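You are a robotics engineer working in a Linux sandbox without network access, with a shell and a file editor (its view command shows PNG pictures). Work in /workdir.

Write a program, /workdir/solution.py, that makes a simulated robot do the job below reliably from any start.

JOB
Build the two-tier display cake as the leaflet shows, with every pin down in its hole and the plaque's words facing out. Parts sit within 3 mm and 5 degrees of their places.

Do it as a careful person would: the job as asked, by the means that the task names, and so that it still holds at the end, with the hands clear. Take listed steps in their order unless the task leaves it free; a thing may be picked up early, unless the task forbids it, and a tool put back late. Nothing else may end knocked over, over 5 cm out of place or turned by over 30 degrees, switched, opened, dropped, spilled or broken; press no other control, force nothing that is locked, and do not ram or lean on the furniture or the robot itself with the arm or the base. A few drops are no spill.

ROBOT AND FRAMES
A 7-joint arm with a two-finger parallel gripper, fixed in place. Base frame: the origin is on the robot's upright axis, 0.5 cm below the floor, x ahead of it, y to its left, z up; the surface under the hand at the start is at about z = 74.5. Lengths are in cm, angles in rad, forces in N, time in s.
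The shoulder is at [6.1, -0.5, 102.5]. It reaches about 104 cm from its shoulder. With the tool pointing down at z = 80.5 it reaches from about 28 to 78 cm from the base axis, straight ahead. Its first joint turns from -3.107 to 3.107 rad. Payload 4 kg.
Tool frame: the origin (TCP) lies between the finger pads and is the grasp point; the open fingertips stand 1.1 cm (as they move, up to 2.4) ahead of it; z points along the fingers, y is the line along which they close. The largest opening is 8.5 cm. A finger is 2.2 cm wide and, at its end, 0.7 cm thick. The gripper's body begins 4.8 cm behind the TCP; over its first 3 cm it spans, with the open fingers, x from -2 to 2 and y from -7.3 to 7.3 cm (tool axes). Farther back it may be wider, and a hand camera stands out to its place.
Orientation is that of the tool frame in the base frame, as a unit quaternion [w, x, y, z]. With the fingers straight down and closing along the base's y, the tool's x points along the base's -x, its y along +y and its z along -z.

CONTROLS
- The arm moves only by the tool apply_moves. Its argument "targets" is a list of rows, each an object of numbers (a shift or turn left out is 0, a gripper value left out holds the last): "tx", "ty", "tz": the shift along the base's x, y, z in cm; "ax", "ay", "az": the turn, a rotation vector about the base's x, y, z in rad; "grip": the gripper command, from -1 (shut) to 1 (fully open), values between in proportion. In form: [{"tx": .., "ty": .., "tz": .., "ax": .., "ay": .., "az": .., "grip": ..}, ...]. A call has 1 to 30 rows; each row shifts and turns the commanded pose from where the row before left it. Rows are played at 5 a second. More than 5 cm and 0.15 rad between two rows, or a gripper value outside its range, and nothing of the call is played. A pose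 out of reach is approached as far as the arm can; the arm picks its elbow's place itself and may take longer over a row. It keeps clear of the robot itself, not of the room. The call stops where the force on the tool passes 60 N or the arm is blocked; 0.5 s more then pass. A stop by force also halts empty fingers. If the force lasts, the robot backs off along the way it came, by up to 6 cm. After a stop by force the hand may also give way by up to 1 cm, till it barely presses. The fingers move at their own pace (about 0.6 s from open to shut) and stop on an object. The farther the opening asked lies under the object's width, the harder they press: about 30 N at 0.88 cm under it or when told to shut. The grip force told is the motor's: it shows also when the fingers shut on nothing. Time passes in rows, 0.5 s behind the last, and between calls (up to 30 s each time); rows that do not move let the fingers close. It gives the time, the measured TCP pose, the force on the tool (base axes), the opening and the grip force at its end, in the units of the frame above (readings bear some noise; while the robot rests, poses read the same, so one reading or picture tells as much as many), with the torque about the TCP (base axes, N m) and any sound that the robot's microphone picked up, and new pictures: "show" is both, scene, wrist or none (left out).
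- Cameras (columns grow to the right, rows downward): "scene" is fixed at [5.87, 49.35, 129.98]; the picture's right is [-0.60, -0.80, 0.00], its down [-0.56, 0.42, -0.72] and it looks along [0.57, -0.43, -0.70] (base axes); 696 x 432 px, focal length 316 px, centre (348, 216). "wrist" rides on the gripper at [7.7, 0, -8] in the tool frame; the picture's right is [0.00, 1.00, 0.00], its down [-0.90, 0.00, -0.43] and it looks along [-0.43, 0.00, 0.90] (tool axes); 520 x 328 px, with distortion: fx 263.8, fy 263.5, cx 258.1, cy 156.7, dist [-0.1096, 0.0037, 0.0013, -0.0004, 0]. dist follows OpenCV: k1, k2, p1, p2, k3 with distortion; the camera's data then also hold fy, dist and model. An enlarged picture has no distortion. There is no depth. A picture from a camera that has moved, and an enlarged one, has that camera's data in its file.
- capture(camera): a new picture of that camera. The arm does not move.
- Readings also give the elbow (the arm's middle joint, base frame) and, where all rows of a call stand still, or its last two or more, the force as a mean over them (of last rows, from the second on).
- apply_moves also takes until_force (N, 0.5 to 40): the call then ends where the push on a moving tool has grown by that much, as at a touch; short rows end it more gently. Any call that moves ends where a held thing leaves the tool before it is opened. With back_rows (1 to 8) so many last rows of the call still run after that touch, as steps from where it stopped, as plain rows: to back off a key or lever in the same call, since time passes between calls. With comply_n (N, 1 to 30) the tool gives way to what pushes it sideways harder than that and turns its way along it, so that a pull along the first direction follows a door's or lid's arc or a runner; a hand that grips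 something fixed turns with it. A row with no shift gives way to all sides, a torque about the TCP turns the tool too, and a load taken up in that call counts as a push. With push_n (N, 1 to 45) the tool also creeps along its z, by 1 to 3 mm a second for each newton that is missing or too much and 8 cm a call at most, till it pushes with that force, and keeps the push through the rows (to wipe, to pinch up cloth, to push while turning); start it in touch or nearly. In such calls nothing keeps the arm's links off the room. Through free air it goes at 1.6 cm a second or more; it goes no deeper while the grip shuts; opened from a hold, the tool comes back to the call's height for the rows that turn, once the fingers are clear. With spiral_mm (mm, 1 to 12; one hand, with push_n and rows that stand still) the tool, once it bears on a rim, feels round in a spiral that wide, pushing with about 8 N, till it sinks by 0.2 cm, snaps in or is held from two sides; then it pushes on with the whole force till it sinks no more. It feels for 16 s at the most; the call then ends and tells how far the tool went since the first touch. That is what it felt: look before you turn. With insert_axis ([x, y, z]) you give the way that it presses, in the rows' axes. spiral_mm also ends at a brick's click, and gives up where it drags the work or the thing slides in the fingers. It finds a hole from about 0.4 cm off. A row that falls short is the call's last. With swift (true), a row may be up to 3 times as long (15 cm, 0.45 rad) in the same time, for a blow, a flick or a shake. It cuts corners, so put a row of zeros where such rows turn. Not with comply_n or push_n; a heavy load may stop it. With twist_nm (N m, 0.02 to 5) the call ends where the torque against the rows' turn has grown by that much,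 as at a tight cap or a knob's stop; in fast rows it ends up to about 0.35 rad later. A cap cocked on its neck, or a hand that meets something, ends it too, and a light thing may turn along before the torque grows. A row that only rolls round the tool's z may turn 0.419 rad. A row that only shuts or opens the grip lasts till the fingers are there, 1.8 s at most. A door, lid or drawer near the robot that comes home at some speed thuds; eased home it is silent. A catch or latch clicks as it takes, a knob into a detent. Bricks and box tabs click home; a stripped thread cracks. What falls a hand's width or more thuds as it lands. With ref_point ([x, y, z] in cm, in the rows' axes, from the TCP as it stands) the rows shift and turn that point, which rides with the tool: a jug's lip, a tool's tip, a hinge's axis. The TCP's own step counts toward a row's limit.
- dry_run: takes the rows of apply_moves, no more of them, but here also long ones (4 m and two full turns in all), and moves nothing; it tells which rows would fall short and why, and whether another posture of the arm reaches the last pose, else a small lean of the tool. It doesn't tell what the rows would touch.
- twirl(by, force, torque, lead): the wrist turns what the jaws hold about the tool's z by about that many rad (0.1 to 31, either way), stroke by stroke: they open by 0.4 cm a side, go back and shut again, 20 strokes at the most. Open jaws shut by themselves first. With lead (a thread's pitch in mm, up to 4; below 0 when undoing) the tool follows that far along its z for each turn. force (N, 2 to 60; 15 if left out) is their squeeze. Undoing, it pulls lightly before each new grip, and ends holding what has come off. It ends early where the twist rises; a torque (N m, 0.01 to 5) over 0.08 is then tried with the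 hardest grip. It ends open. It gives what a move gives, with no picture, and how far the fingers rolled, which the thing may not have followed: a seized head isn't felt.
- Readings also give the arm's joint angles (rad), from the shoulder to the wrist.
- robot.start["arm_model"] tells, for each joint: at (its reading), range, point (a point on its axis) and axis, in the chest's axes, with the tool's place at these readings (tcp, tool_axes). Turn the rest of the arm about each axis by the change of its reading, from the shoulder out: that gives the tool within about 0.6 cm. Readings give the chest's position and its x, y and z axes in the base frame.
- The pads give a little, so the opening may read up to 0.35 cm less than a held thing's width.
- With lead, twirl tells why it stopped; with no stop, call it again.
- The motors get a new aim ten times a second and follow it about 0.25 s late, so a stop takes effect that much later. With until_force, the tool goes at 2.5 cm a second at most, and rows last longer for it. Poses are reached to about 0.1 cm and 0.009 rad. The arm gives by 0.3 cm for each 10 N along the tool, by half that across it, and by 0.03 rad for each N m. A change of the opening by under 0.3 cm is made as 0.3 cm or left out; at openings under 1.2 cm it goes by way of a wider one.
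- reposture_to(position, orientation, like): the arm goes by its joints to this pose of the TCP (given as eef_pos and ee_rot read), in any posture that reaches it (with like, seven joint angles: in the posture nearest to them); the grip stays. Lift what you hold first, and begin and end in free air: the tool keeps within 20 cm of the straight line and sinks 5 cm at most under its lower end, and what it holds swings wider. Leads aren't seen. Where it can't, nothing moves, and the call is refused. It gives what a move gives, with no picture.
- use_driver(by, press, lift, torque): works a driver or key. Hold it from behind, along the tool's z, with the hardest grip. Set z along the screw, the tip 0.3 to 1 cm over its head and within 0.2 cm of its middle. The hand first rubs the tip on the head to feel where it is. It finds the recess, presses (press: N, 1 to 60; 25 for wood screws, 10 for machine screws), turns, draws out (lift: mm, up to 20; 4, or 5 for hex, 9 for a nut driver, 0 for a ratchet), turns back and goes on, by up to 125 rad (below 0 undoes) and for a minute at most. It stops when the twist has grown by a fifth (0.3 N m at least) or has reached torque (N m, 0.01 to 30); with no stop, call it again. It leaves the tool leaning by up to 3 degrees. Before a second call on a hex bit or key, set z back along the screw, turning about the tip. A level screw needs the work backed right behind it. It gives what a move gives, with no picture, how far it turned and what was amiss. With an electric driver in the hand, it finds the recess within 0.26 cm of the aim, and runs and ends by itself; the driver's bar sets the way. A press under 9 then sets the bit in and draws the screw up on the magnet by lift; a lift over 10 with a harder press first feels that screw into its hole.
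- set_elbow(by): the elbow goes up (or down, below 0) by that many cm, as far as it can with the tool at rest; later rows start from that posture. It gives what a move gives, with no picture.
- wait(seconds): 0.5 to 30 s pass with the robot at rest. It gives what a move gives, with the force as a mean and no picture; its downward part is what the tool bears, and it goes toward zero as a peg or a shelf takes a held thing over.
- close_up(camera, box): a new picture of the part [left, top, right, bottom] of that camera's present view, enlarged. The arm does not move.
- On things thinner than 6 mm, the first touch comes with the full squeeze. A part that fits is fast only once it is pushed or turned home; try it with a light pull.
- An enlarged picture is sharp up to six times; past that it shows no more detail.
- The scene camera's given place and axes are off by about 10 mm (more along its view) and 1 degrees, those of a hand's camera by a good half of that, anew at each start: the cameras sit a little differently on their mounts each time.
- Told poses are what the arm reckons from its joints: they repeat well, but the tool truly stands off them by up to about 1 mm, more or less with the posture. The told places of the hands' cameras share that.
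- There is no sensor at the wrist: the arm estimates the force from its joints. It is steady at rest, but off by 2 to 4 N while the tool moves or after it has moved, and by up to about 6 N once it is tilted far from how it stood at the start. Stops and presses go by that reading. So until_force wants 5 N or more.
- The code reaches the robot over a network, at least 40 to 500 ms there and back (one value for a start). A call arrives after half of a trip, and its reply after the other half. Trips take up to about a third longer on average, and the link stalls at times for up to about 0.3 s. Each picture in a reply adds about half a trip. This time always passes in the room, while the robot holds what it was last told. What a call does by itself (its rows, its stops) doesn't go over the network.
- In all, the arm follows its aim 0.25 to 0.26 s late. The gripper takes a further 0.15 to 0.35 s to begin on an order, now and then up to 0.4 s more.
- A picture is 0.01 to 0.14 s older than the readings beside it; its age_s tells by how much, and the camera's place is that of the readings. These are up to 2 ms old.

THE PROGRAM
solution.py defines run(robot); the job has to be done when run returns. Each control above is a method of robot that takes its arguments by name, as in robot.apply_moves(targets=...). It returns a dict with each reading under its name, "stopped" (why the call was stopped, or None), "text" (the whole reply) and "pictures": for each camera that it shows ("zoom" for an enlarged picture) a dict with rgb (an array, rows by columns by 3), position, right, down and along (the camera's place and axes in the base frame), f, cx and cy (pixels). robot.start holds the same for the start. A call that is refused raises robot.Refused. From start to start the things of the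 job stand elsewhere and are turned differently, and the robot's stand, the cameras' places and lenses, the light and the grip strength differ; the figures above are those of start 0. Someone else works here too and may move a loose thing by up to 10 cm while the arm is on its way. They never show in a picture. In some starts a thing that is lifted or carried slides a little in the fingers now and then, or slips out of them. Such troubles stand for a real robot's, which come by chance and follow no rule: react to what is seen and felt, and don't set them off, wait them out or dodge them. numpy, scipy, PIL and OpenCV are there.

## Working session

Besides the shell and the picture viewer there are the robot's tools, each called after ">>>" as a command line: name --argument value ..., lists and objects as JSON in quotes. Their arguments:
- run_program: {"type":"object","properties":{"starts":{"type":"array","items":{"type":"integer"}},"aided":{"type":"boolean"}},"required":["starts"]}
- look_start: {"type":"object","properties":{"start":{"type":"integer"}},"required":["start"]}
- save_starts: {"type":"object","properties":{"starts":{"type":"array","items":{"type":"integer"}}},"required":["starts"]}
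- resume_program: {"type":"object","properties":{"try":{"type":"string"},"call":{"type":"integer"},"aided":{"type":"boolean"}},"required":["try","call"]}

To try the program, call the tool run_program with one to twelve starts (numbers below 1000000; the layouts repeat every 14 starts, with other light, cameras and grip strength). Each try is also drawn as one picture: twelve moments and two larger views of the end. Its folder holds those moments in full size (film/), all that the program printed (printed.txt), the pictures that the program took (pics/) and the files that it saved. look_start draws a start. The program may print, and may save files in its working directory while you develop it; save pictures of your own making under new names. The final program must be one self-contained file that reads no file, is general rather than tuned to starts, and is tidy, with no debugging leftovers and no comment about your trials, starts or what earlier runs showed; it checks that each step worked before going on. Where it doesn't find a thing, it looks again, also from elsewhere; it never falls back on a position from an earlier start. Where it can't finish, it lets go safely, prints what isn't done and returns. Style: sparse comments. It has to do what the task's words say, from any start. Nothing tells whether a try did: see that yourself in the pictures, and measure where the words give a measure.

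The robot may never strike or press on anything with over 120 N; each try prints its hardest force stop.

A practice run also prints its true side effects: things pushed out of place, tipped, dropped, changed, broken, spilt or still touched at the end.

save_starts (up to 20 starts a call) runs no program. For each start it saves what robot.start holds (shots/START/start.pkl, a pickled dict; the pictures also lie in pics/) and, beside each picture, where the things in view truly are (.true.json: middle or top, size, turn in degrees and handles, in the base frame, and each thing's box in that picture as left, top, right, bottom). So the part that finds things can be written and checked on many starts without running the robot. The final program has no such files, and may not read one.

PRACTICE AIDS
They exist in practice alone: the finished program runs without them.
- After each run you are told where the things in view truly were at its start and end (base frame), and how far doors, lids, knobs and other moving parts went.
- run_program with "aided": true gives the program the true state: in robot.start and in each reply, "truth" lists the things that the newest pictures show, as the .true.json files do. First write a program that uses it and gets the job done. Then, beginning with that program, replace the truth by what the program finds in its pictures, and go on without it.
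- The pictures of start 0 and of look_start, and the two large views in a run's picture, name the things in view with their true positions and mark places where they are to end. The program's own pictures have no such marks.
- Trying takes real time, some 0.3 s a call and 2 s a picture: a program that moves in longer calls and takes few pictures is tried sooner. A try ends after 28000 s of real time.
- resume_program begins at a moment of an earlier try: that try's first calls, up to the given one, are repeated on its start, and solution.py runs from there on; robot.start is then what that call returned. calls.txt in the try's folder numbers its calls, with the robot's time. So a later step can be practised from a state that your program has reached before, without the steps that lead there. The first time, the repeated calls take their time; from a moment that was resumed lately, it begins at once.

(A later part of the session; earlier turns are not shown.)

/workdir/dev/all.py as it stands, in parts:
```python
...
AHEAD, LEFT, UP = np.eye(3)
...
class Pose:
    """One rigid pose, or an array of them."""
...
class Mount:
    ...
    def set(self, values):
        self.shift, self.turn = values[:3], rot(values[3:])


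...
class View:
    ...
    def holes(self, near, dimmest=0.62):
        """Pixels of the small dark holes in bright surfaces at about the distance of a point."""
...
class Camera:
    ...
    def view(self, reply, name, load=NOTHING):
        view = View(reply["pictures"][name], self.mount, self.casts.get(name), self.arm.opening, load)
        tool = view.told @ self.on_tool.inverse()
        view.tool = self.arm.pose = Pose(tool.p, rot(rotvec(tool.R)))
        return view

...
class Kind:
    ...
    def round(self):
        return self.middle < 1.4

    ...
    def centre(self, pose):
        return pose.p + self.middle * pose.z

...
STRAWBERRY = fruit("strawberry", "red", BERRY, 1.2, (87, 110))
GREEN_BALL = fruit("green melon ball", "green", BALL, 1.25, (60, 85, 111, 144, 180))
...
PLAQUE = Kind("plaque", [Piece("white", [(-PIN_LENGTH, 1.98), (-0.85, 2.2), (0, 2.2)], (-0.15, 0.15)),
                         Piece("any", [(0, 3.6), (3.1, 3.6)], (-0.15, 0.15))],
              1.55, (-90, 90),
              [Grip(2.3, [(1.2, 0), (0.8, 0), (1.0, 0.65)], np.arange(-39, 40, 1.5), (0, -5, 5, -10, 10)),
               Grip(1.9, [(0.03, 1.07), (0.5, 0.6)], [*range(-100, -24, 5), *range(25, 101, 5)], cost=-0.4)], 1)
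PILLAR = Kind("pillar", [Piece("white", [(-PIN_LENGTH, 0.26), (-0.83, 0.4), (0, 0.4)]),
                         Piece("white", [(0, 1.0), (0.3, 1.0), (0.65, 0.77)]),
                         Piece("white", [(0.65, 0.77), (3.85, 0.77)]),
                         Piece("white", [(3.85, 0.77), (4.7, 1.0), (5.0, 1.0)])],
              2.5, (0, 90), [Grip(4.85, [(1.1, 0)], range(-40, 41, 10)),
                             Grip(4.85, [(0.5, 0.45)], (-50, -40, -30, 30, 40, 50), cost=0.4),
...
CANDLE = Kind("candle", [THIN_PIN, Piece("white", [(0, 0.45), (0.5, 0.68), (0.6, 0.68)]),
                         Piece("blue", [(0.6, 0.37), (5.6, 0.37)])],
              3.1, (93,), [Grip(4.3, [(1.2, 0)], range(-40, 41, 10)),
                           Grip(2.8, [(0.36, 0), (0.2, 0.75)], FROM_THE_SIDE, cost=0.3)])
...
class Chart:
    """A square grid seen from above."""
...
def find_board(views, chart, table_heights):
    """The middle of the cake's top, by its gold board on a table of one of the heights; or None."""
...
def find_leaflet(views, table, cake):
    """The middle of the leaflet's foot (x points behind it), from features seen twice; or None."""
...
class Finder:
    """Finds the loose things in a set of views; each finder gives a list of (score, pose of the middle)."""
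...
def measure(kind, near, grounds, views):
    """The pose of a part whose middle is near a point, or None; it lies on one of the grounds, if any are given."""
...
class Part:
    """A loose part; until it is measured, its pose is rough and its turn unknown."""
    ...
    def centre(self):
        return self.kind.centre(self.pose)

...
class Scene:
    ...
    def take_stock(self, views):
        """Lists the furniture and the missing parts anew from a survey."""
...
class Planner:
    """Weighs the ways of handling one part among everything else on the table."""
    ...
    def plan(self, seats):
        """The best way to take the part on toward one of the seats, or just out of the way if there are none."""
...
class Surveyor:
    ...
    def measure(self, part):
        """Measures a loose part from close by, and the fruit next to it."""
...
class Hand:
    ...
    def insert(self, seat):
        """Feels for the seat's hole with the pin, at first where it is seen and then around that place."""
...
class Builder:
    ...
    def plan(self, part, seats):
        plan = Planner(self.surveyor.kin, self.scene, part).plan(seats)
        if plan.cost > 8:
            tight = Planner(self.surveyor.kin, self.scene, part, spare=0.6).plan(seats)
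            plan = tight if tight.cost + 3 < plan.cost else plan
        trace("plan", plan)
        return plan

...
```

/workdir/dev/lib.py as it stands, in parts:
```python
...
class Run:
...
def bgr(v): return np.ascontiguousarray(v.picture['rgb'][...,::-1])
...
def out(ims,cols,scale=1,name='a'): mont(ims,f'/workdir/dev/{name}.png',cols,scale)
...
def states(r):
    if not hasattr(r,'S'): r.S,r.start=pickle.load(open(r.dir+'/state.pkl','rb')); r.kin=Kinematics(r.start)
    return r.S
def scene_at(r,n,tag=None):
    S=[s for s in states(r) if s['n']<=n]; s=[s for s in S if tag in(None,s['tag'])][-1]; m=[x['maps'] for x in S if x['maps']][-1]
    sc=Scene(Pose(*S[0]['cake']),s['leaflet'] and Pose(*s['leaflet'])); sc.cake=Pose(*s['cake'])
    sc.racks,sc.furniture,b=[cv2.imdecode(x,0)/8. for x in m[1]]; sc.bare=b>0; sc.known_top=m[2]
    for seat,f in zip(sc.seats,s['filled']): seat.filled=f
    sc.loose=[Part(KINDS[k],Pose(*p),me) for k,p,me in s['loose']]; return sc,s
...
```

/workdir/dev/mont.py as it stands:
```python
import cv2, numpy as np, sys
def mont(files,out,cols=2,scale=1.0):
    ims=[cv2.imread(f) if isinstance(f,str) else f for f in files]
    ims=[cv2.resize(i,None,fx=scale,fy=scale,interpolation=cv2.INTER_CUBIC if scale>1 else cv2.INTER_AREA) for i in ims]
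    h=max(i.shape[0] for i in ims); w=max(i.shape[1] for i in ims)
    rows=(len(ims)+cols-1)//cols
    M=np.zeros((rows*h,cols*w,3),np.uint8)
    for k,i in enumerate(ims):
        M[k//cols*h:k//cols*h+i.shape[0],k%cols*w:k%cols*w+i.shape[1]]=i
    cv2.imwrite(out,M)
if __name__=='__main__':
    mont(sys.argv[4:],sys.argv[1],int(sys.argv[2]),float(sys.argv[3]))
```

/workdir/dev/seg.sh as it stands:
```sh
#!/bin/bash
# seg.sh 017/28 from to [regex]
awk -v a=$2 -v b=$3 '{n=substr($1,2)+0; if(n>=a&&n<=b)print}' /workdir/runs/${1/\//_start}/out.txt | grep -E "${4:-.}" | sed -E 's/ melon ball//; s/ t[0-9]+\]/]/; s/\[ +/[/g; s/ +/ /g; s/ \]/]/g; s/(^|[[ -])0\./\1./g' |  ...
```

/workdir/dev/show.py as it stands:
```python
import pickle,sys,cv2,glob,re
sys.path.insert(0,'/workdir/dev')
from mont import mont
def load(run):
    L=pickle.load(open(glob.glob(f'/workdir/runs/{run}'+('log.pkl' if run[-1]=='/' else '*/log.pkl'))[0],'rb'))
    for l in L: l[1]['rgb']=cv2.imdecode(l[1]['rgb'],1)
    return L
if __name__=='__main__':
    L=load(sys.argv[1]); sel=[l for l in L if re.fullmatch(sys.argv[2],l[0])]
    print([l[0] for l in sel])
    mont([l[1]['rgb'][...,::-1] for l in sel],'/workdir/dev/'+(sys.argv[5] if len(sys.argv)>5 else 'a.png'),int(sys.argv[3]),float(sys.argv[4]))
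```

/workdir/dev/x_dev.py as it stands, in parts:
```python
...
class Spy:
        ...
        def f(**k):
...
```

>>> run_program --starts '[49,50,51,52,53,54,55,56,58,59,60,61]' --aided true

```text
start 49: the program ran to its end; ended at 1661 s after 711 calls; force stops 0; side effects: none; picture: runs/024_start49/film.png
truly, at the start (base frame, cm): large display cake middle [47.2, 55.4, 76.9], turned -131.0 degrees; wax strawberry middle [22.4, 52.9, 74.4], turned -141.0 degrees; green melon ball middle [9.0, 58.4, 75.0], turned 17.0 degrees; orange melon ball middle [36.3, 45.3, 74.1], turned -35.0 degrees; wax strawberry middle [40.9, 39.5, 74.3], turned -139.0 degrees; green melon ball middle [24.6, 81.6, 74.8], turned -130.0 degrees; orange melon ball middle [19.7, 49.6, 74.1], turned -126.0 degrees; wax strawberry middle [13.4, 83.0, 74.3], turned -98.0 degrees; green melon ball middle [13.4, 72.7, 74.0], turned 105.0 degrees; orange melon ball middle [31.0, 78.9, 74.0], turned 167.0 degrees; cake pillar middle [64.4, 9.8, 76.2], turned -94.0 degrees; cake pillar middle [38.9, 29.0, 76.2], turned -80.0 degrees; cake pillar middle [71.9, 16.8, 76.2], turned 120.0 degrees; small display cake middle [67.5, 41.2, 78.0], turned -9.0 degrees; birthday candle middle [61.1, 18.6, 77.5], turned 140.0 degrees; birthday candle middle [50.0, 34.0, 77.5], turned 140.0 degrees
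truly, at the end (base frame, cm): large display cake middle [47.2, 55.4, 76.9], turned -131.0 degrees; wax strawberry middle [41.9, 60.1, 81.7], turned -7.0 degrees; green melon ball middle [40.1, 55.6, 81.4], turned -28.0 degrees; orange melon ball middle [46.2, 62.5, 81.4], turned 150.0 degrees; green melon ball middle [50.6, 49.1, 81.4], turned -29.0 degrees; orange melon ball middle [41.7, 51.0, 81.4], turned 158.0 degrees; wax strawberry middle [45.9, 48.5, 81.7], turned -99.0 degrees; green melon ball middle [50.9, 61.5, 81.4], turned -160.0 degrees; cake pillar middle [43.8, 54.3, 82.5], turned -1.0 degrees; small display cake middle [47.2, 55.5, 89.6], turned 108.0 degrees; birthday candle middle [44.7, 52.7, 93.0], turned 143.0 degrees; birthday candle middle [46.0, 59.0, 92.9], turned -97.0 degrees; birthday candle middle [48.3, 52.0, 93.0], turned -53.0 degrees; birthday candle middle [43.6, 56.2, 92.9], turned -142.0 degrees; birthday candle middle [50.8, 54.7, 93.0], turned -127.0 degrees; birthday candle middle [49.7, 58.2, 93.0], turned 100.0 degrees
[711 p230 t1661] END 20 real 1892 cpu 127

start 50: the program ran to its end; ended at 1661 s after 760 calls; force stops 0; side effects: cake top broken; picture: runs/024_start50/film.png
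truly, at the start (base frame, cm): large display cake middle [47.6, 39.8, 78.0], turned -38.0 degrees; wax strawberry middle [11.4, 64.6, 75.5], turned 74.0 degrees; green melon ball middle [39.7, 67.8, 75.2], turned -25.0 degrees; orange melon ball middle [21.8, 39.6, 75.2], turned -140.0 degrees; wax strawberry middle [29.1, 68.6, 75.4], turned 80.0 degrees; green melon ball middle [22.8, 75.4, 75.1], turned 114.0 degrees; orange melon ball middle [9.3, 62.0, 75.9], turned -75.0 degrees; wax strawberry middle [25.4, 28.6, 75.5], turned -121.0 degrees; green melon ball middle [43.3, 25.4, 75.9], turned -65.0 degrees; orange melon ball middle [7.4, 48.7, 75.2], turned -78.0 degrees; cake pillar middle [58.9, 20.3, 77.3], turned -143.0 degrees; cake pillar middle [41.2, 15.0, 77.3], turned -94.0 degrees; cake pillar middle [54.3, 23.8, 77.3], turned 179.0 degrees; small display cake middle [71.5, 30.5, 79.1], turned -28.0 degrees; birthday candle middle [64.3, 0.0, 78.6], turned 138.0 degrees; birthday candle middle [53.8, 15.7, 78.6], turned 138.0 degrees
truly, at the end (base frame, cm): large display cake middle [47.6, 39.8, 78.0], turned -38.0 degrees; wax strawberry middle [43.3, 34.3, 82.8], turned -95.0 degrees; green melon ball middle [48.0, 32.7, 82.5], turned -91.0 degrees; orange melon ball middle [40.7, 38.4, 82.5], turned 37.0 degrees; wax strawberry middle [44.9, 46.4, 82.8], turned -16.0 degrees; green melon ball middle [53.6, 43.7, 82.5], turned 133.0 degrees; orange melon ball middle [52.4, 34.6, 82.5], turned 24.0 degrees; wax strawberry middle [54.7, 38.9, 82.8], turned -134.0 degrees; green melon ball middle [41.3, 43.2, 82.5], turned 112.0 degrees; orange melon ball middle [49.8, 46.6, 82.5], turned 52.0 degrees; cake pillar middle [49.0, 36.5, 83.6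], turned 135.0 degrees; cake pillar middle [49.8, 42.7, 83.6], turned -161.0 degrees; cake pillar middle [44.1, 40.3, 83.6], turned -129.0 degrees; small display cake middle [-507.4, -580.7, -5995.9], turned -29.0 degrees; birthday candle middle [64.3, 0.0, 78.6], turned 138.0 degrees; birthday candle middle [53.8, 15.7, 78.6], turned 138.0 degrees
[297 p96 t645] SETBACK the arm stopped on its way (None)
[648 p213 t1437] SETBACK the fingers missed a small cake
[704 p239 t1549] SETBACK a small cake is not where it was seen
[759 p265 t1656] SETBACK a small cake is not where it was seen
[760 p265 t1661] END 13 real 1866 cpu 181

start 51: the simulator could not run this start; take another

start 52: the program ran to its end; ended at 1620 s after 692 calls; force stops 0; side effects: none; picture: runs/024_start52/film.png
truly, at the start (base frame, cm): large display cake middle [64.1, 20.8, 78.8], turned -98.0 degrees; wax strawberry middle [38.4, 22.9, 76.2], turned 169.0 degrees; green melon ball middle [55.0, 36.2, 75.9], turned -15.0 degrees; orange melon ball middle [69.9, 41.8, 76.6], turned -5.0 degrees; wax strawberry middle [43.0, 44.5, 76.2], turned -180.0 degrees; green melon ball middle [52.2, 64.4, 76.6], turned 45.0 degrees; orange melon ball middle [44.9, 33.5, 75.9], turned -64.0 degrees; wax strawberry middle [46.7, 21.0, 76.2], turned 163.0 degrees; green melon ball middle [77.5, 52.0, 76.1], turned -84.0 degrees; orange melon ball middle [57.1, 34.9, 76.6], turned -13.0 degrees; cake pillar middle [42.8, 18.5, 78.0], turned -113.0 degrees; cake pillar middle [51.4, -28.9, 78.0], turned 35.0 degrees; cake pillar middle [47.4, 7.4, 78.0], turned -44.0 degrees; small display cake middle [68.0, -3.2, 79.8], turned 114.0 degrees; birthday candle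 middle [44.1, -16.4, 79.4], turned 86.0 degrees; birthday candle middle [49.9, 1.7, 79.4], turned 86.0 degrees
truly, at the end (base frame, cm): large display cake middle [64.1, 20.8, 78.8], turned -98.0 degrees; wax strawberry middle [68.4, 26.4, 83.5], turned -60.0 degrees; green melon ball middle [58.2, 17.0, 83.2], turned 132.0 degrees; green melon ball middle [63.8, 27.9, 83.2], turned 22.0 degrees; orange melon ball middle [59.3, 26.0, 83.2], turned -133.0 degrees; wax strawberry middle [57.1, 21.7, 83.5], turned -87.0 degrees; green melon ball middle [70.4, 17.5, 83.2], turned 162.0 degrees; orange melon ball middle [62.0, 14.0, 83.2], turned -159.0 degrees; cake pillar middle [61.9, 18.0, 84.4], turned -41.0 degrees; cake pillar middle [62.8, 24.2, 84.4], turned 119.0 degrees; small display cake middle [64.1, 20.8, 91.5], turned 23.0 degrees; birthday candle middle [67.1, 18.6, 94.8], turned 4.0 degrees; birthday candle middle [61.2, 23.1, 94.8], turned -146.0 degrees; birthday candle middle [64.5, 24.5, 94.8], turned -70.0 degrees; birthday candle middle [63.6, 17.1, 94.8], turned -86.0 degrees; birthday candle middle [60.7, 19.3, 94.8], turned -162.0 degrees
[692 p228 t1620] END 20 real 1892 cpu 148

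start 53: the simulator could not run this start; take another

start 54: the program ran to its end; ended at 421 s after 199 calls; force stops 0; side effects: none; picture: runs/024_start54/film.png
truly, at the start (base frame, cm): large display cake middle [42.6, 42.2, 77.5], turned -53.0 degrees; wax strawberry middle [19.9, 77.2, 74.9], turned -79.0 degrees; green melon ball middle [38.1, 75.1, 74.6], turned -43.0 degrees; orange melon ball middle [36.8, 55.4, 74.6], turned -164.0 degrees; wax strawberry middle [20.4, 45.5, 74.9], turned 97.0 degrees; green melon ball middle [16.4, 46.3, 75.1], turned 28.0 degrees; orange melon ball middle [0.6, 58.9, 74.6], turned -160.0 degrees; wax strawberry middle [43.5, 72.1, 74.9], turned -34.0 degrees; green melon ball middle [28.4, 41.3, 75.4], turned -61.0 degrees; orange melon ball middle [31.4, 71.2, 74.6], turned 154.0 degrees; cake pillar middle [16.5, 44.3, 76.7], turned -21.0 degrees; cake pillar middle [54.5, 24.7, 76.7], turned -60.0 degrees; cake pillar middle [42.3, 23.2, 76.7], turned -100.0 degrees; small display cake middle [67.1, 45.4, 78.5], turned -123.0 degrees; birthday candle middle [51.0, -2.0, 78.1], turned 124.0 degrees; birthday candle middle [44.7, 15.9, 78.1], turned 124.0 degrees
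truly, at the end (base frame, cm): large display cake middle [42.6, 42.2, 77.5], turned -53.0 degrees; wax strawberry middle [19.9, 77.2, 74.9], turned -79.0 degrees; green melon ball middle [38.1, 75.1, 74.6], turned -43.0 degrees; orange melon ball middle [36.8, 55.4, 74.6], turned -164.0 degrees; wax strawberry middle [20.4, 45.5, 74.9], turned 97.0 degrees; green melon ball middle [16.4, 46.3, 75.1], turned 28.0 degrees; orange melon ball middle [0.6, 58.9, 74.6], turned -160.0 degrees; wax strawberry middle [43.5, 72.1, 74.9], turned -34.0 degrees; green melon ball middle [28.4, 41.3, 75.4], turned -61.0 degrees; orange melon ball middle [31.4, 71.2, 74.6], turned 154.0 degrees; cake pillar middle [16.5, 44.3, 76.7], turned -21.0 degrees; cake pillar middle [54.5, 24.7, 76.7], turned -60.0 degrees; cake pillar middle [42.3, 23.2, 76.7], turned -100.0 degrees; small display cake middle [67.1, 45.4, 78.5], turned -123.0 degrees; birthday candle middle [51.0, -2.0, 78.1], turned 124.0 degrees; birthday candle middle [44.7, 15.9, 78.1], turned 124.0 degrees
[87 p36 t175] SETBACK the fingers did not get down to a plaque
[145 p62 t292] SETBACK a plaque is not where it was seen
[198 p88 t412] SETBACK a plaque is not where it was seen
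[199 p88 t421] END 0 real 964 cpu 141

start 55: the program did not end by itself; ended at 78 s after 47 calls; force stops 0; side effects: none; picture: runs/024_start55/film.png
truly, at the start (base frame, cm): large display cake middle [52.9, 21.7, 78.6], turned -78.0 degrees; wax strawberry middle [32.9, 56.6, 76.1], turned -107.0 degrees; green melon ball middle [30.8, 59.6, 76.2], turned 10.0 degrees; orange melon ball middle [60.1, 38.8, 76.5], turned 73.0 degrees; wax strawberry middle [35.5, 43.1, 76.1], turned 89.0 degrees; green melon ball middle [34.7, 66.0, 75.7], turned 156.0 degrees; orange melon ball middle [49.4, 35.1, 76.2], turned -177.0 degrees; wax strawberry middle [30.8, 24.4, 76.0], turned 21.0 degrees; green melon ball middle [69.8, 43.3, 75.7], turned -174.0 degrees; orange melon ball middle [28.9, 44.9, 75.7], turned 57.0 degrees; cake pillar middle [37.5, 9.2, 77.8], turned -93.0 degrees; cake pillar middle [42.2, -30.5, 77.8], turned 9.0 degrees; cake pillar middle [36.4, -1.5, 77.8], turned 61.0 degrees; small display cake middle [64.3, -1.2, 79.6], turned -163.0 degrees; birthday candle middle [49.4, -16.7, 79.2], turned 112.0 degrees; birthday candle middle [46.7, 2.1, 79.2], turned 112.0 degrees
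truly, at the end (base frame, cm): large display cake middle [52.9, 21.7, 78.6], turned -78.0 degrees; wax strawberry middle [32.9, 56.6, 76.1], turned -107.0 degrees; green melon ball middle [30.8, 59.6, 76.2], turned 10.0 degrees; orange melon ball middle [60.1, 38.8, 76.5], turned 73.0 degrees; wax strawberry middle [35.5, 43.1, 76.1], turned 89.0 degrees; green melon ball middle [34.7, 66.0, 75.7], turned 156.0 degrees; orange melon ball middle [49.4, 35.1, 76.2], turned -177.0 degrees; wax strawberry middle [30.8, 24.4, 76.0], turned 21.0 degrees; green melon ball middle [69.8, 43.3, 75.7], turned -174.0 degrees; orange melon ball middle [28.9, 44.9, 75.7], turned 57.0 degrees; cake pillar middle [37.5, 9.2, 77.8], turned -93.0 degrees; cake pillar middle [42.2, -30.5, 77.8], turned 9.0 degrees; cake pillar middle [36.4, -1.5, 77.8], turned 61.0 degrees; small display cake middle [64.3, -1.2, 79.6], turned -163.0 degrees; birthday candle middle [49.4, -16.7, 79.2], turned 112.0 degrees; birthday candle middle [46.7, 2.1, 79.2], turned 112.0 degrees

start 56: the program ran to its end; ended at 2246 s after 1013 calls; force stops 0; side effects: none; picture: runs/024_start56/film.png
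truly, at the start (base frame, cm): large display cake middle [52.3, 22.5, 76.9], turned -81.0 degrees; wax strawberry middle [48.2, 36.3, 74.3], turned 117.0 degrees; green melon ball middle [33.0, 44.6, 74.6], turned -68.0 degrees; orange melon ball middle [33.9, 56.9, 74.2], turned -174.0 degrees; wax strawberry middle [54.6, 56.0, 74.3], turned 171.0 degrees; green melon ball middle [67.1, 45.4, 74.6], turned -117.0 degrees; orange melon ball middle [60.1, 46.1, 74.0], turned 134.0 degrees; wax strawberry middle [36.9, 24.9, 74.4], turned 91.0 degrees; green melon ball middle [48.4, 39.4, 74.8], turned -111.0 degrees; orange melon ball middle [26.6, 41.1, 74.0], turned 93.0 degrees; cake pillar middle [54.4, -26.7, 76.1], turned -32.0 degrees; cake pillar middle [55.3, -7.2, 76.1], turned -52.0 degrees; cake pillar middle [37.6, 16.7, 76.1], turned -59.0 degrees; small display cake middle [66.4, 1.1, 77.9], turned -143.0 degrees; birthday candle middle [41.1, -17.7, 77.5], turned 98.0 degrees; birthday candle middle [43.2, 1.2, 77.5], turned 98.0 degrees
truly, at the end (base frame, cm): large display cake middle [52.3, 22.5, 76.9], turned -81.0 degrees; wax strawberry middle [45.2, 21.5, 81.7], turned -110.0 degrees; green melon ball middle [50.0, 29.3, 81.3], turned 85.0 degrees; orange melon ball middle [46.2, 26.3, 81.3], turned 99.0 degrees; wax strawberry middle [56.7, 17.0, 81.7], turned 88.0 degrees; green melon ball middle [59.2, 21.1, 81.3], turned 136.0 degrees; orange melon ball middle [52.1, 15.5, 81.3], turned 162.0 degrees; wax strawberry middle [54.9, 29.1, 81.7], turned 82.0 degrees; green melon ball middle [47.5, 17.2, 81.3], turned 80.0 degrees; orange melon ball middle [58.5, 25.9, 81.3], turned -81.0 degrees; cake pillar middle [55.8, 23.1, 82.5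], turned -57.0 degrees; cake pillar middle [50.9, 19.2, 82.5], turned -129.0 degrees; small display cake middle [52.2, 22.6, 89.6], turned 159.0 degrees; birthday candle middle [51.6, 26.3, 92.9], turned 137.0 degrees; birthday candle middle [49.4, 20.3, 92.9], turned 33.0 degrees; birthday candle middle [55.7, 21.3, 92.9], turned -13.0 degrees
[222 p76 t493] SETBACK the arm stopped on its way (stopped in row 21: the held thing left the tool; the commanded pose is now the measured one)
[418 p141 t937] SETBACK a green melon ball cannot be seated as it is held
[507 p176 t1155] SETBACK the arm stopped on its way (stopped in row 28: the held thing left the tool; the commanded pose is now the measured one)
[571 p203 t1301] SETBACK the arm stopped on its way (stopped in row 17: the held thing left the tool; the commanded pose is now the measured one)
[1013 p355 t2246] END 20 real 2313 cpu 216

start 58: the program ran to its end; ended at 1516 s after 696 calls; force stops 0; side effects: none; picture: runs/024_start58/film.png
truly, at the start (base frame, cm): large display cake middle [42.7, 46.9, 77.4], turned -71.0 degrees; wax strawberry middle [14.2, 47.8, 74.8], turned 175.0 degrees; green melon ball middle [21.1, 54.6, 76.2], turned -10.0 degrees; orange melon ball middle [10.2, 68.4, 74.5], turned 8.0 degrees; wax strawberry middle [7.2, 72.0, 74.8], turned 125.0 degrees; green melon ball middle [32.1, 75.4, 74.5], turned -124.0 degrees; orange melon ball middle [18.1, 75.9, 75.3], turned 123.0 degrees; wax strawberry middle [19.7, 73.3, 74.8], turned -132.0 degrees; green melon ball middle [26.9, 50.2, 74.5], turned 10.0 degrees; orange melon ball middle [37.1, 28.1, 74.5], turned -139.0 degrees; cake pillar middle [39.1, 7.4, 76.6], turned 86.0 degrees; cake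 pillar middle [72.6, 17.0, 76.6], turned 50.0 degrees; cake pillar middle [33.2, 17.6, 76.6], turned 24.0 degrees; small display cake middle [59.0, 28.1, 78.4], turned -71.0 degrees; birthday candle middle [48.7, 4.7, 78.0], turned 111.0 degrees; birthday candle middle [46.4, 23.5, 78.0], turned 111.0 degrees
truly, at the end (base frame, cm): large display cake middle [42.7, 46.9, 77.4], turned -71.0 degrees; wax strawberry middle [36.0, 44.5, 82.1], turned -87.0 degrees; green melon ball middle [39.2, 53.1, 81.8], turned -51.0 degrees; orange melon ball middle [48.2, 51.4, 81.8], turned -105.0 degrees; wax strawberry middle [44.0, 53.8, 82.1], turned 10.0 degrees; orange melon ball middle [36.0, 49.3, 81.8], turned -163.0 degrees; wax strawberry middle [48.1, 42.2, 82.1], turned 34.0 degrees; green melon ball middle [39.1, 40.8, 81.8], turned 166.0 degrees; orange melon ball middle [43.9, 39.9, 81.8], turned -61.0 degrees; cake pillar middle [40.0, 49.2, 83.0], turned -36.0 degrees; cake pillar middle [42.0, 43.3, 83.0], turned 145.0 degrees; small display cake middle [42.7, 46.9, 90.1], turned 49.0 degrees; birthday candle middle [41.5, 50.4, 93.4], turned 11.0 degrees; birthday candle middle [39.1, 47.6, 93.4], turned -154.0 degrees; birthday candle middle [46.4, 46.2, 93.4], turned -20.0 degrees; birthday candle middle [40.3, 44.1, 93.4], turned -124.0 degrees
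[696 p226 t1516] END 20 real 1797 cpu 142

start 59: the program ran to its end; ended at 1669 s after 676 calls; force stops 0; side effects: none; picture: runs/024_start59/film.png
truly, at the start (base frame, cm): large display cake middle [63.3, 17.7, 78.2], turned -87.0 degrees; wax strawberry middle [69.6, 56.8, 75.6], turned -2.0 degrees; green melon ball middle [64.4, 36.3, 76.0], turned 151.0 degrees; orange melon ball middle [65.5, 41.3, 75.3], turned -64.0 degrees; wax strawberry middle [40.2, 26.3, 75.6], turned 78.0 degrees; green melon ball middle [32.1, 49.3, 75.3], turned 152.0 degrees; orange melon ball middle [50.7, 22.5, 75.3], turned 119.0 degrees; wax strawberry middle [40.0, 4.4, 75.6], turned 54.0 degrees; green melon ball middle [28.7, 51.4, 75.5], turned -99.0 degrees; orange melon ball middle [66.9, 30.2, 75.8], turned -127.0 degrees; cake pillar middle [47.9, -0.9, 77.4], turned 17.0 degrees; cake pillar middle [45.3, -11.7, 77.4], turned 15.0 degrees; cake pillar middle [73.7, 0.8, 77.4], turned -157.0 degrees; small display cake middle [84.5, -0.2, 79.2], turned -87.0 degrees; birthday candle middle [59.9, -24.6, 78.8], turned 112.0 degrees; birthday candle middle [57.4, -5.8, 78.8], turned 112.0 degrees
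truly, at the end (base frame, cm): large display cake middle [63.3, 17.7, 78.2], turned -87.0 degrees; wax strawberry middle [67.2, 11.7, 82.9], turned 11.0 degrees; green melon ball middle [70.1, 15.7, 82.6], turned -59.0 degrees; orange melon ball middle [62.5, 10.6, 82.6], turned -137.0 degrees; wax strawberry middle [56.2, 17.3, 82.9], turned 32.0 degrees; green melon ball middle [58.1, 12.8, 82.6], turned -108.0 degrees; wax strawberry middle [66.5, 24.0, 82.9], turned -131.0 degrees; green melon ball middle [61.6, 24.6, 82.6], turned -69.0 degrees; orange melon ball middle [57.6, 21.9, 82.6], turned 21.0 degrees; cake pillar middle [67.0, 17.9, 83.8], turned -130.0 degrees; cake pillar middle [61.7, 14.5, 83.8], turned 139.0 degrees; cake pillar middle [61.4, 20.7, 83.8], turned -139.0 degrees; small display cake middle [63.4, 17.7, 90.9], turned -86.0 degrees; birthday candle middle [60.1, 19.3, 94.2], turned 40.0 degrees; birthday candle middle [66.7, 16.0, 94.2], turned 160.0 degrees; birthday candle middle [63.1, 21.3, 94.2], turned -64.0 degrees
[676 p224 t1669] END 20 real 1870 cpu 137

start 60: the program ran to its end; ended at 2032 s after 899 calls; force stops 0; side effects: none; picture: runs/024_start60/film.png
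truly, at the start (base frame, cm): large display cake middle [45.4, 45.9, 78.9], turned -57.0 degrees; wax strawberry middle [13.0, 73.5, 76.3], turned 128.0 degrees; green melon ball middle [35.1, 33.1, 76.7], turned -150.0 degrees; orange melon ball middle [6.1, 59.6, 76.2], turned 158.0 degrees; wax strawberry middle [20.1, 34.9, 76.3], turned 46.0 degrees; green melon ball middle [12.2, 50.5, 76.7], turned 168.0 degrees; orange melon ball middle [29.4, 87.7, 76.7], turned 82.0 degrees; wax strawberry middle [23.0, 85.6, 76.3], turned 32.0 degrees; green melon ball middle [44.7, 61.8, 76.0], turned -20.0 degrees; orange melon ball middle [39.0, 57.1, 76.7], turned 127.0 degrees; cake pillar middle [37.9, 10.1, 78.1], turned 46.0 degrees; cake pillar middle [36.2, 17.7, 78.1], turned -83.0 degrees; cake pillar middle [61.1, 1.8, 78.1], turned -175.0 degrees; small display cake middle [68.8, 27.6, 79.9], turned -34.0 degrees; birthday candle middle [50.5, 6.8, 79.5], turned 122.0 degrees; birthday candle middle [44.7, 24.9, 79.5], turned 122.0 degrees
truly, at the end (base frame, cm): large display cake middle [45.5, 45.9, 78.9], turned -57.0 degrees; wax strawberry middle [51.8, 42.7, 83.6], turned 47.0 degrees; green melon ball middle [43.4, 39.1, 83.3], turned -130.0 degrees; orange melon ball middle [49.7, 51.5, 83.3], turned -130.0 degrees; wax strawberry middle [39.5, 42.0, 83.6], turned -16.0 degrees; green melon ball middle [40.6, 51.1, 83.3], turned 17.0 degrees; orange melon ball middle [38.4, 46.8, 83.3], turned -13.0 degrees; wax strawberry middle [45.1, 52.9, 83.6], turned 18.0 degrees; green melon ball middle [52.4, 47.5, 83.3], turned 163.0 degrees; orange melon ball middle [48.2, 39.3, 83.3], turned -41.0 degrees; cake pillar middle [45.7, 42.3, 84.5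], turned -131.0 degrees; small display cake middle [45.5, 45.8, 91.6], turned -56.0 degrees; birthday candle middle [43.4, 48.9, 94.9], turned 141.0 degrees; birthday candle middle [49.1, 46.1, 94.9], turned -175.0 degrees; birthday candle middle [47.5, 42.7, 94.9], turned -39.0 degrees; birthday candle middle [41.8, 45.6, 94.9], turned -145.0 degrees
[646 p210 t1520] SETBACK the fingers missed a small cake
[893 p297 t2032] END 20 real 1996 cpu 149

start 61: the program did not end by itself; ended at 80 s after 50 calls; force stops 0; side effects: none; picture: runs/024_start61/film.png
truly, at the start (base frame, cm): large display cake middle [40.8, 43.6, 78.5], turned -55.0 degrees; wax strawberry middle [34.8, 60.7, 76.0], turned -145.0 degrees; green melon ball middle [12.6, 50.8, 76.4], turned -95.0 degrees; orange melon ball middle [4.5, 54.9, 76.4], turned -138.0 degrees; wax strawberry middle [27.6, 73.3, 75.9], turned -150.0 degrees; green melon ball middle [-4.5, 70.1, 75.6], turned 142.0 degrees; orange melon ball middle [10.4, 78.3, 75.6], turned 66.0 degrees; wax strawberry middle [41.2, 63.9, 76.0], turned -176.0 degrees; green melon ball middle [28.6, 38.1, 76.4], turned -10.0 degrees; orange melon ball middle [16.3, 35.4, 75.6], turned 158.0 degrees; cake pillar middle [37.9, 11.2, 77.7], turned 27.0 degrees; cake pillar middle [64.4, -1.3, 77.7], turned -16.0 degrees; cake pillar middle [30.4, 24.2, 77.7], turned -16.0 degrees; small display cake middle [65.2, 34.0, 79.5], turned 49.0 degrees; birthday candle middle [51.5, 4.5, 79.1], turned 125.0 degrees; birthday candle middle [44.7, 22.2, 79.1], turned 125.0 degrees
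truly, at the end (base frame, cm): large display cake middle [40.8, 43.6, 78.5], turned -55.0 degrees; wax strawberry middle [34.8, 60.7, 76.0], turned -145.0 degrees; green melon ball middle [12.6, 50.8, 76.4], turned -95.0 degrees; orange melon ball middle [4.5, 54.9, 76.4], turned -138.0 degrees; wax strawberry middle [27.6, 73.3, 75.9], turned -150.0 degrees; green melon ball middle [-4.5, 70.1, 75.6], turned 142.0 degrees; orange melon ball middle [10.4, 78.3, 75.6], turned 66.0 degrees; wax strawberry middle [41.2, 63.9, 76.0], turned -176.0 degrees; green melon ball middle [28.6, 38.1, 76.4], turned -10.0 degrees; orange melon ball middle [16.3, 35.4, 75.6], turned 158.0 degrees; cake pillar middle [37.9, 11.2, 77.7], turned 27.0 degrees; cake pillar middle [64.4, -1.3, 77.7], turned -16.0 degrees; cake pillar middle [30.4, 24.2, 77.7], turned -16.0 degrees; small display cake middle [65.2, 34.0, 79.5], turned 49.0 degrees; birthday candle middle [51.5, 4.5, 79.1], turned 125.0 degrees; birthday candle middle [44.7, 22.2, 79.1], turned 125.0 degrees
```

```bash
cd /workdir; for s in 55 61; do ls runs/024_start$s; cat runs/024_start$s/printed.txt | tail -5; tail -3 runs/024_start$s/calls.txt; cat runs/024_start$s/out.txt | cut -c1-150; done; cat > /tmp/t.py <<'EOF'
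import sys; sys.path.insert(0,'/workdir/dev')
from t_sv import *
import resource,tracemalloc
r=Run('024_start49'); sc,_=scene_at(r,70); m=lambda:resource.getrusage(0).ru_maxrss//1024
print(m()); tracemalloc.start()
def T(name,f):
    tracemalloc.reset_peak(); t=time.time(); x=f(); print(name,[a>>20 for a in tracemalloc.get_traced_memory()],m(),round(time.time()-t,1)); return x
views=T('views',lambda:[r.view(i) for i in range(2,24)])
ch=Chart(30*AHEAD,90)
T('board',lambda:find_board(views,ch,74.5+np.array([-2.4,0,2])))
T('leaflet',lambda:find_leaflet(views,sc.table,sc.cake.p))
F=T('finder',lambda:Finder(views,sc.chart,sc.cake.p,sc.leaflet))
T('stock',lambda:sc.take_stock(views))
for k in (PLAQUE,GREEN_BALL,STRAWBERRY,PILLAR,CANDLE):
    s=[s for s in states(r) if s['tag']=='measured' and s['part'][0][0]==k.name][0]; p=Pose(*s['part'][0][1]); V=[r.view(i) for i in range(s['pic']-2,s['pic']+1)]
    T('measure '+k.name,lambda:measure(k,k.centre(p),set(),V))
    T('plan',lambda:Planner(r.kin,sc,Part(k,p,True)).plan([x for x in sc.seats if x.kind is k]))
EOF
python3 /tmp/t.py
```

```text
calls.txt
film
film.png
out.txt
pics
printed.txt
solution.py
45 77.5 s apply_moves
46 77.7 s capture
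47 78.1 s close_up
[2 p1 t10] reposture_to [ 0.09  0.57 -0.01  0.92  0.    1.65  0.  ]
calls.txt
film
film.png
out.txt
pics
printed.txt
solution.py
48 79.1 s apply_moves
49 79.2 s capture
50 79.5 s close_up
[2 p1 t10] reposture_to [ 0.59  0.57  0.03  0.93 -0.02  1.65  0.01]
[17 p8 t28] set_elbow [ 1.23  0.36 -1.06  1.71  0.5   0.88 -0.43]
[20 p9 t32] set_elbow [ 0.94  0.28 -0.8   1.72  0.33  0.82 -0.28]
[47 p22 t76] set_elbow [-0.08  0.36 -0.56  2.13 -0.91  0.65  2.07]
233
views [57, 60] 287 0.2
board [97, 175] 430 7.2
leaflet [112, 126] 430 2.2
finder [149, 204] 480 4.0
stock [255, 310] 615 27.4
measure plaque [268, 315] 617 1.0
plan [269, 294] 617 0.8
measure green melon ball [271, 284] 617 0.8
plan [271, 312] 618 1.7
measure strawberry [271, 285] 618 0.8
plan [271, 305] 618 1.5
measure pillar [268, 275] 618 0.4
plan [268, 292] 618 0.2
measure candle [270, 281] 618 0.3
plan [270, 293] 618 0.1
```

```bash
cat /sys/fs/cgroup/memory.events /sys/fs/cgroup/memory.max /sys/fs/cgroup/memory.peak 2>/dev/null; free -m; cd /workdir; dev/seg.sh 024/54 60 200 '^' | grep -v set_elbow | cut -c1-150; dev/seg.sh 024/50 290 298;  dev/seg.sh 024/50 636 650; dev/seg.sh 024/60 634 648
```

```text
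               total        used        free      shared  buff/cache   available
Mem:            3984         335        3340          13         551        3649
Swap:              0           0           0
[62 p30] measured plaque [69.49 13.8 77.61] tilt .1 3
[62 p30] plan cost 11.58 lean 10 gamma -0 skew -10 gc .17 room 1.3 HOP [69.49 13.8 76.06] tilt .1
[66 p31] last look [.07 .03 .01]
[68 p31] gripped 7.48 7.2 [-.04 -. -.02]
[70 p32] in hand plaque [69.59 13.78 81.62] tilt .4 [-. -. .01] [.59 -.16 .03]
[73 p32] felt [.05 .05 -.18] True F[1.6 .1 .6]
[81 p35] measured plaque [69.44 15.51 77.48] tilt .0 3
[81 p35] plan cost 11.56 lean 10 gamma 3 skew -10 gc .17 room 1.3 HOP [69.44 15.51 75.93] tilt .0
[85 p36] last look [-.01 .04 -.01]
[86 p36] STOP stopped in row 6: the force on the tool changed by as much as was asked; the commanded pose now lies on the row's line, as far along as 
[87 p36] SETBACK the fingers did not get down to a plaque
[95 p40] track 48 48 [.01 -.01 .05] [.1 .1 .1 .1]
[135 p58] stock [42.61 42.29 81.45] -142.9 candl[44.6 16. 79.1]; pilla[42.4 23.3 77.4]; candl[47.1 12. 79.1]; green[28.9 40.8 75.]; candl[49.9 8.3 79.
[145 p62] SETBACK a plaque is not where it was seen
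[153 p66] track 48 48 [. -.01 .05] [.09 .09 .09 .1]
[190 p84] stock [42.62 42.28 81.46] -142.9 candl[44.6 15.8 79.1]; pilla[42.4 23.3 77.4]; candl[47.4 12. 79.1]; green[28.9 40.8 75.]; candl[49.9 8.3 79
[196 p87] fallen .27533874
[198 p88] fallen .29606605
[198 p88] SETBACK a plaque is not where it was seen
[199 p88] END 0 real 964 cpu 141
[292 p95] last look [. -.01 .]
[294 p95] gripped 2.64 2.7 [-.05 -.07 .02]
[296 p96] in hand green [43.12 25.16 79.34] tilt 144.9 <true [.01 -.03 .11] tilt 144> [-.02 -.02 -.03] [-.21 -.01 .17]
[297 p96] SHORT m can: row 27 (row 27: the arm would meet the robot's body; short by 2.9 cm and .087 rad)
[297 p96] SETBACK the arm stopped on its way (None)
[640 p212] measured small cake [71.57 30.56 79.98] tilt .2 <true [-.07 -.06 .12] tilt 0> 2
[640 p212] plan cost .15 lean 15 gamma 15 skew 0 gc .00 room 1.3 seat [. . 5.13]
[644 p213] last look [-. -.03 -.01]
[646 p213] STOP stopped in row 3: the held thing left the tool; the commanded pose is now the measured one [71.22, 30.63, 82.88] F[1.4 .7 -1.3]
[646 p213] SOUND heard: crash
[646 p213] gripped 2.36 3.5 [.04 .03 .07]
[648 p213] SETBACK the fingers missed a small cake
[637 p209] measured small cake [68.81 27.59 80.85] tilt .2 <true [-. .01 .05] tilt 0> 2
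[637 p209] plan cost .08 lean 15 gamma 15 skew 0 gc .00 room 1.3 seat [. . 5.13]
[642 p210] last look [.97 .2 -.25]
[644 p210] gripped 2.59 3.5 [-.01 -.01 .03]
[646 p210] SETBACK the fingers missed a small cake
```

```bash
cd /workdir && cat > /tmp/t.py <<'EOF'
import sys; sys.path.insert(0,'/workdir/dev')
from lib import *
ims=[]
for s,ii in((50,(212,213,236,237)),(60,(209,210)),(54,(30,31,33,35,36,60))):
    r=Run(f'024_start{s}'); ims+=[bgr(r.view(i)) for i in ii]
out(ims,4,.65)
EOF
python3 /tmp/t.py; for s in 49 52 56 58 59 60; do dev/seg.sh 024/$s 0 2000 'gripped [0-9.]+ 3.5'; done
```

```text
[538 p174] gripped 3.56 3.5 [-.01 -. .02]
[518 p172] gripped 3.44 3.5 [-.01 -.1 .02]
[812 p289] gripped 3.56 3.5 [.01 .04 .03]
[528 p170] gripped 3.56 3.5 [-.05 .02 .07]
[493 p164] gripped 3.55 3.5 [-.01 -.03 .04]
[644 p210] gripped 2.59 3.5 [-.01 -.01 .03]
[708 p235] gripped 3.44 3.5 [.04 -. .01]
```

View /workdir/dev/a.png

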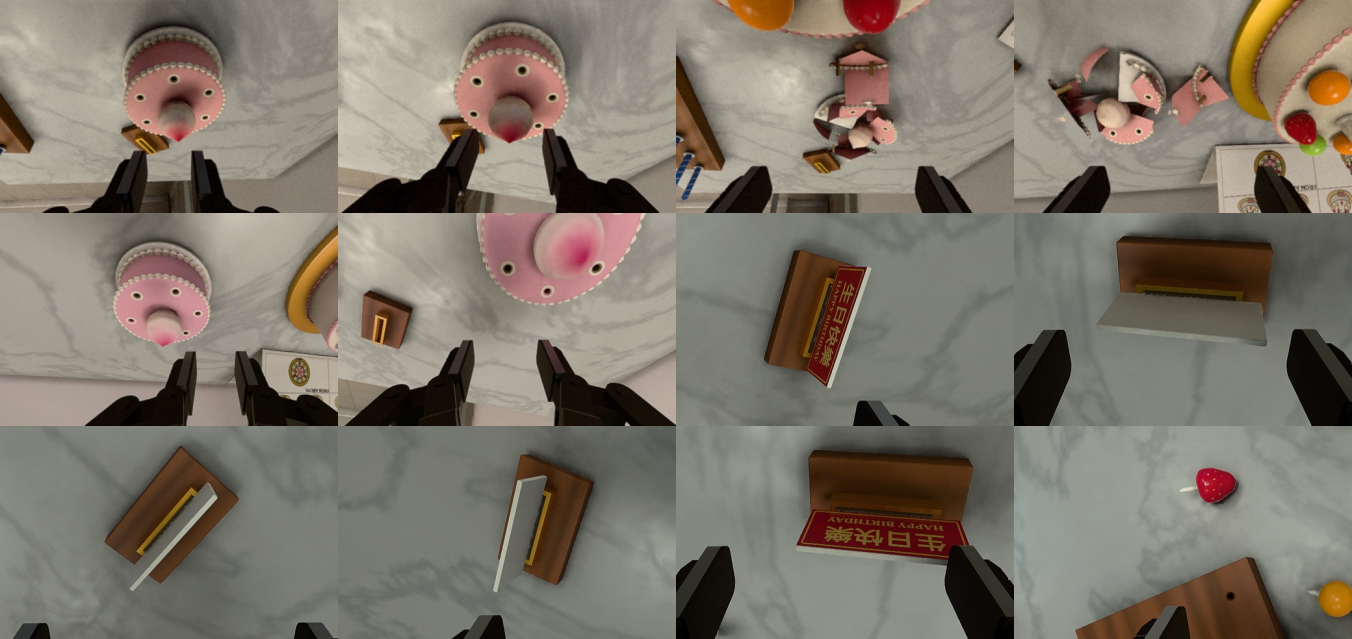

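```bash
cd /workdir
cat > solution.py <<'EOF'
def run(robot):
    print(robot.start['gripper_width'])
    for w in (3.9,3.4,3.1,2.8,2.5,2.2,1.5,0):
        r=robot.apply_moves(targets=[{'grip':2*w/8.5-1}]*3)
        print(w,r['gripper_width'],r['grasp_force'],r['ft_force'],r['stopped'],'crash' in r['text'])
        if 'crash' in r['text']: break
EOF
```

```text
(no output)
```

>>> resume_program --try "024_start50" --call 645

```text
start 50: the program ran to its end; ended at 1438 s after 4 calls; force stops 0; side effects: cake top broken; picture: runs/025_start50/film.png
truly, at the start (base frame, cm): large display cake middle [47.6, 39.8, 78.0], turned -38.0 degrees; wax strawberry middle [11.4, 64.6, 75.5], turned 74.0 degrees; green melon ball middle [39.7, 67.8, 75.2], turned -25.0 degrees; orange melon ball middle [21.8, 39.6, 75.2], turned -140.0 degrees; wax strawberry middle [29.1, 68.6, 75.4], turned 80.0 degrees; green melon ball middle [22.8, 75.4, 75.1], turned 114.0 degrees; orange melon ball middle [9.3, 62.0, 75.9], turned -75.0 degrees; wax strawberry middle [25.4, 28.6, 75.5], turned -121.0 degrees; green melon ball middle [43.3, 25.4, 75.9], turned -65.0 degrees; orange melon ball middle [7.4, 48.7, 75.2], turned -78.0 degrees; cake pillar middle [58.9, 20.3, 77.3], turned -143.0 degrees; cake pillar middle [41.2, 15.0, 77.3], turned -94.0 degrees; cake pillar middle [54.3, 23.8, 77.3], turned 179.0 degrees; small display cake middle [71.5, 30.5, 79.1], turned -28.0 degrees; birthday candle middle [64.3, 0.0, 78.6], turned 138.0 degrees; birthday candle middle [53.8, 15.7, 78.6], turned 138.0 degrees
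truly, at the end (base frame, cm): large display cake middle [47.6, 39.8, 78.0], turned -38.0 degrees; wax strawberry middle [43.3, 34.3, 82.8], turned -95.0 degrees; green melon ball middle [48.0, 32.7, 82.5], turned -91.0 degrees; orange melon ball middle [40.7, 38.4, 82.5], turned 37.0 degrees; wax strawberry middle [44.9, 46.4, 82.8], turned -16.0 degrees; green melon ball middle [53.6, 43.7, 82.5], turned 133.0 degrees; orange melon ball middle [52.4, 34.6, 82.5], turned 24.0 degrees; wax strawberry middle [54.7, 38.9, 82.8], turned -134.0 degrees; green melon ball middle [41.3, 43.2, 82.5], turned 112.0 degrees; orange melon ball middle [49.8, 46.6, 82.5], turned 52.0 degrees; cake pillar middle [49.0, 36.5, 83.6], turned 135.0 degrees; cake pillar middle [49.8, 42.7, 83.6], turned -161.0 degrees; cake pillar middle [44.1, 40.3, 83.6], turned -129.0 degrees; small display cake middle [-507.4, -580.7, -5995.9], turned -29.0 degrees; birthday candle middle [64.3, 0.0, 78.6], turned 138.0 degrees; birthday candle middle [53.8, 15.7, 78.6], turned 138.0 degrees
4.8
3.9 3.92 0.0 [1.5, -1.0, -0.8] None False
3.4 3.44 1.2 [1.6, -1.1, -1.0] None False
3.1 3.44 19.3 [1.1, -1.2, 0.1] None False
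2.8 2.81 0.1 [2.9, 0.2, -1.2] stopped in row 2: the held thing left the tool; the commanded pose is now the measured one True
```

```bash
cd /workdir && cat > solution.py <<'EOF'
def run(robot):
    for w in (3.1,'up',2.8,2.5,2.2,1.5,0):
        r=robot.apply_moves(targets=[{'tz':.5}]*3 if w=='up' else [{'grip':2*w/8.5-1}]*3)
        print(w,r['gripper_width'],r['grasp_force'],r['ft_force'],r['stopped'],'crash' in r['text'])
        if 'crash' in r['text']: break
        if w=='up': robot.close_up(camera='wrist',box=[130,120,390,284]); robot.capture(camera='scene')
EOF
```

```text
(no output)
```

>>> resume_program --try "024_start50" --call 645

```text
start 50: the program ran to its end; ended at 1437 s after 5 calls; force stops 0; side effects: cake top broken; picture: runs/026_start50/film.png
truly, at the start (base frame, cm): large display cake middle [47.6, 39.8, 78.0], turned -38.0 degrees; wax strawberry middle [11.4, 64.6, 75.5], turned 74.0 degrees; green melon ball middle [39.7, 67.8, 75.2], turned -25.0 degrees; orange melon ball middle [21.8, 39.6, 75.2], turned -140.0 degrees; wax strawberry middle [29.1, 68.6, 75.4], turned 80.0 degrees; green melon ball middle [22.8, 75.4, 75.1], turned 114.0 degrees; orange melon ball middle [9.3, 62.0, 75.9], turned -75.0 degrees; wax strawberry middle [25.4, 28.6, 75.5], turned -121.0 degrees; green melon ball middle [43.3, 25.4, 75.9], turned -65.0 degrees; orange melon ball middle [7.4, 48.7, 75.2], turned -78.0 degrees; cake pillar middle [58.9, 20.3, 77.3], turned -143.0 degrees; cake pillar middle [41.2, 15.0, 77.3], turned -94.0 degrees; cake pillar middle [54.3, 23.8, 77.3], turned 179.0 degrees; small display cake middle [71.5, 30.5, 79.1], turned -28.0 degrees; birthday candle middle [64.3, 0.0, 78.6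], turned 138.0 degrees; birthday candle middle [53.8, 15.7, 78.6], turned 138.0 degrees
truly, at the end (base frame, cm): large display cake middle [47.6, 39.8, 78.0], turned -38.0 degrees; wax strawberry middle [43.3, 34.3, 82.8], turned -95.0 degrees; green melon ball middle [48.0, 32.7, 82.5], turned -91.0 degrees; orange melon ball middle [40.7, 38.4, 82.5], turned 37.0 degrees; wax strawberry middle [44.9, 46.4, 82.8], turned -16.0 degrees; green melon ball middle [53.6, 43.7, 82.5], turned 133.0 degrees; orange melon ball middle [52.4, 34.6, 82.5], turned 24.0 degrees; wax strawberry middle [54.7, 38.9, 82.8], turned -134.0 degrees; green melon ball middle [41.3, 43.2, 82.5], turned 112.0 degrees; orange melon ball middle [49.8, 46.6, 82.5], turned 52.0 degrees; cake pillar middle [49.0, 36.5, 83.6], turned 135.0 degrees; cake pillar middle [49.8, 42.7, 83.6], turned -161.0 degrees; cake pillar middle [44.1, 40.3, 83.6], turned -129.0 degrees; small display cake middle [-507.4, -580.7, -5995.9], turned -29.0 degrees; birthday candle middle [64.3, 0.0, 78.6], turned 138.0 degrees; birthday candle middle [53.8, 15.7, 78.6], turned 138.0 degrees
3.1 3.44 16.7 [1.2, -1.5, -1.0] None False
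up 3.44 16.8 [1.9, -0.7, -3.9] None False
2.8 2.36 0.1 [1.0, 0.6, -1.4] stopped in row 2: the held thing left the tool; the commanded pose is now the measured one True
```

```bash
cd /workdir && cat > solution.py <<'EOF'
def run(robot):
    g=lambda w:robot.apply_moves(targets=[{'grip':2*w/8.5-1}]*3); o=[]
    for w in (3.5,3.4,3.3,3.2,3.1,3.0,2.95,2.9,2.85,2.8,2.7,2.6,2.3,1.5,0):
        g(4.2); r=g(w); o.append(f"{w}:{r['gripper_width']}/{r['grasp_force']}")
        if 'crash' in r['text']: o.append('crash'); break
    g(4.8); robot.apply_moves(targets=[{'tz':3}]*3); r=g(0); print(*o,'shut',r['grasp_force'])
EOF
```

```text
(no output)
```

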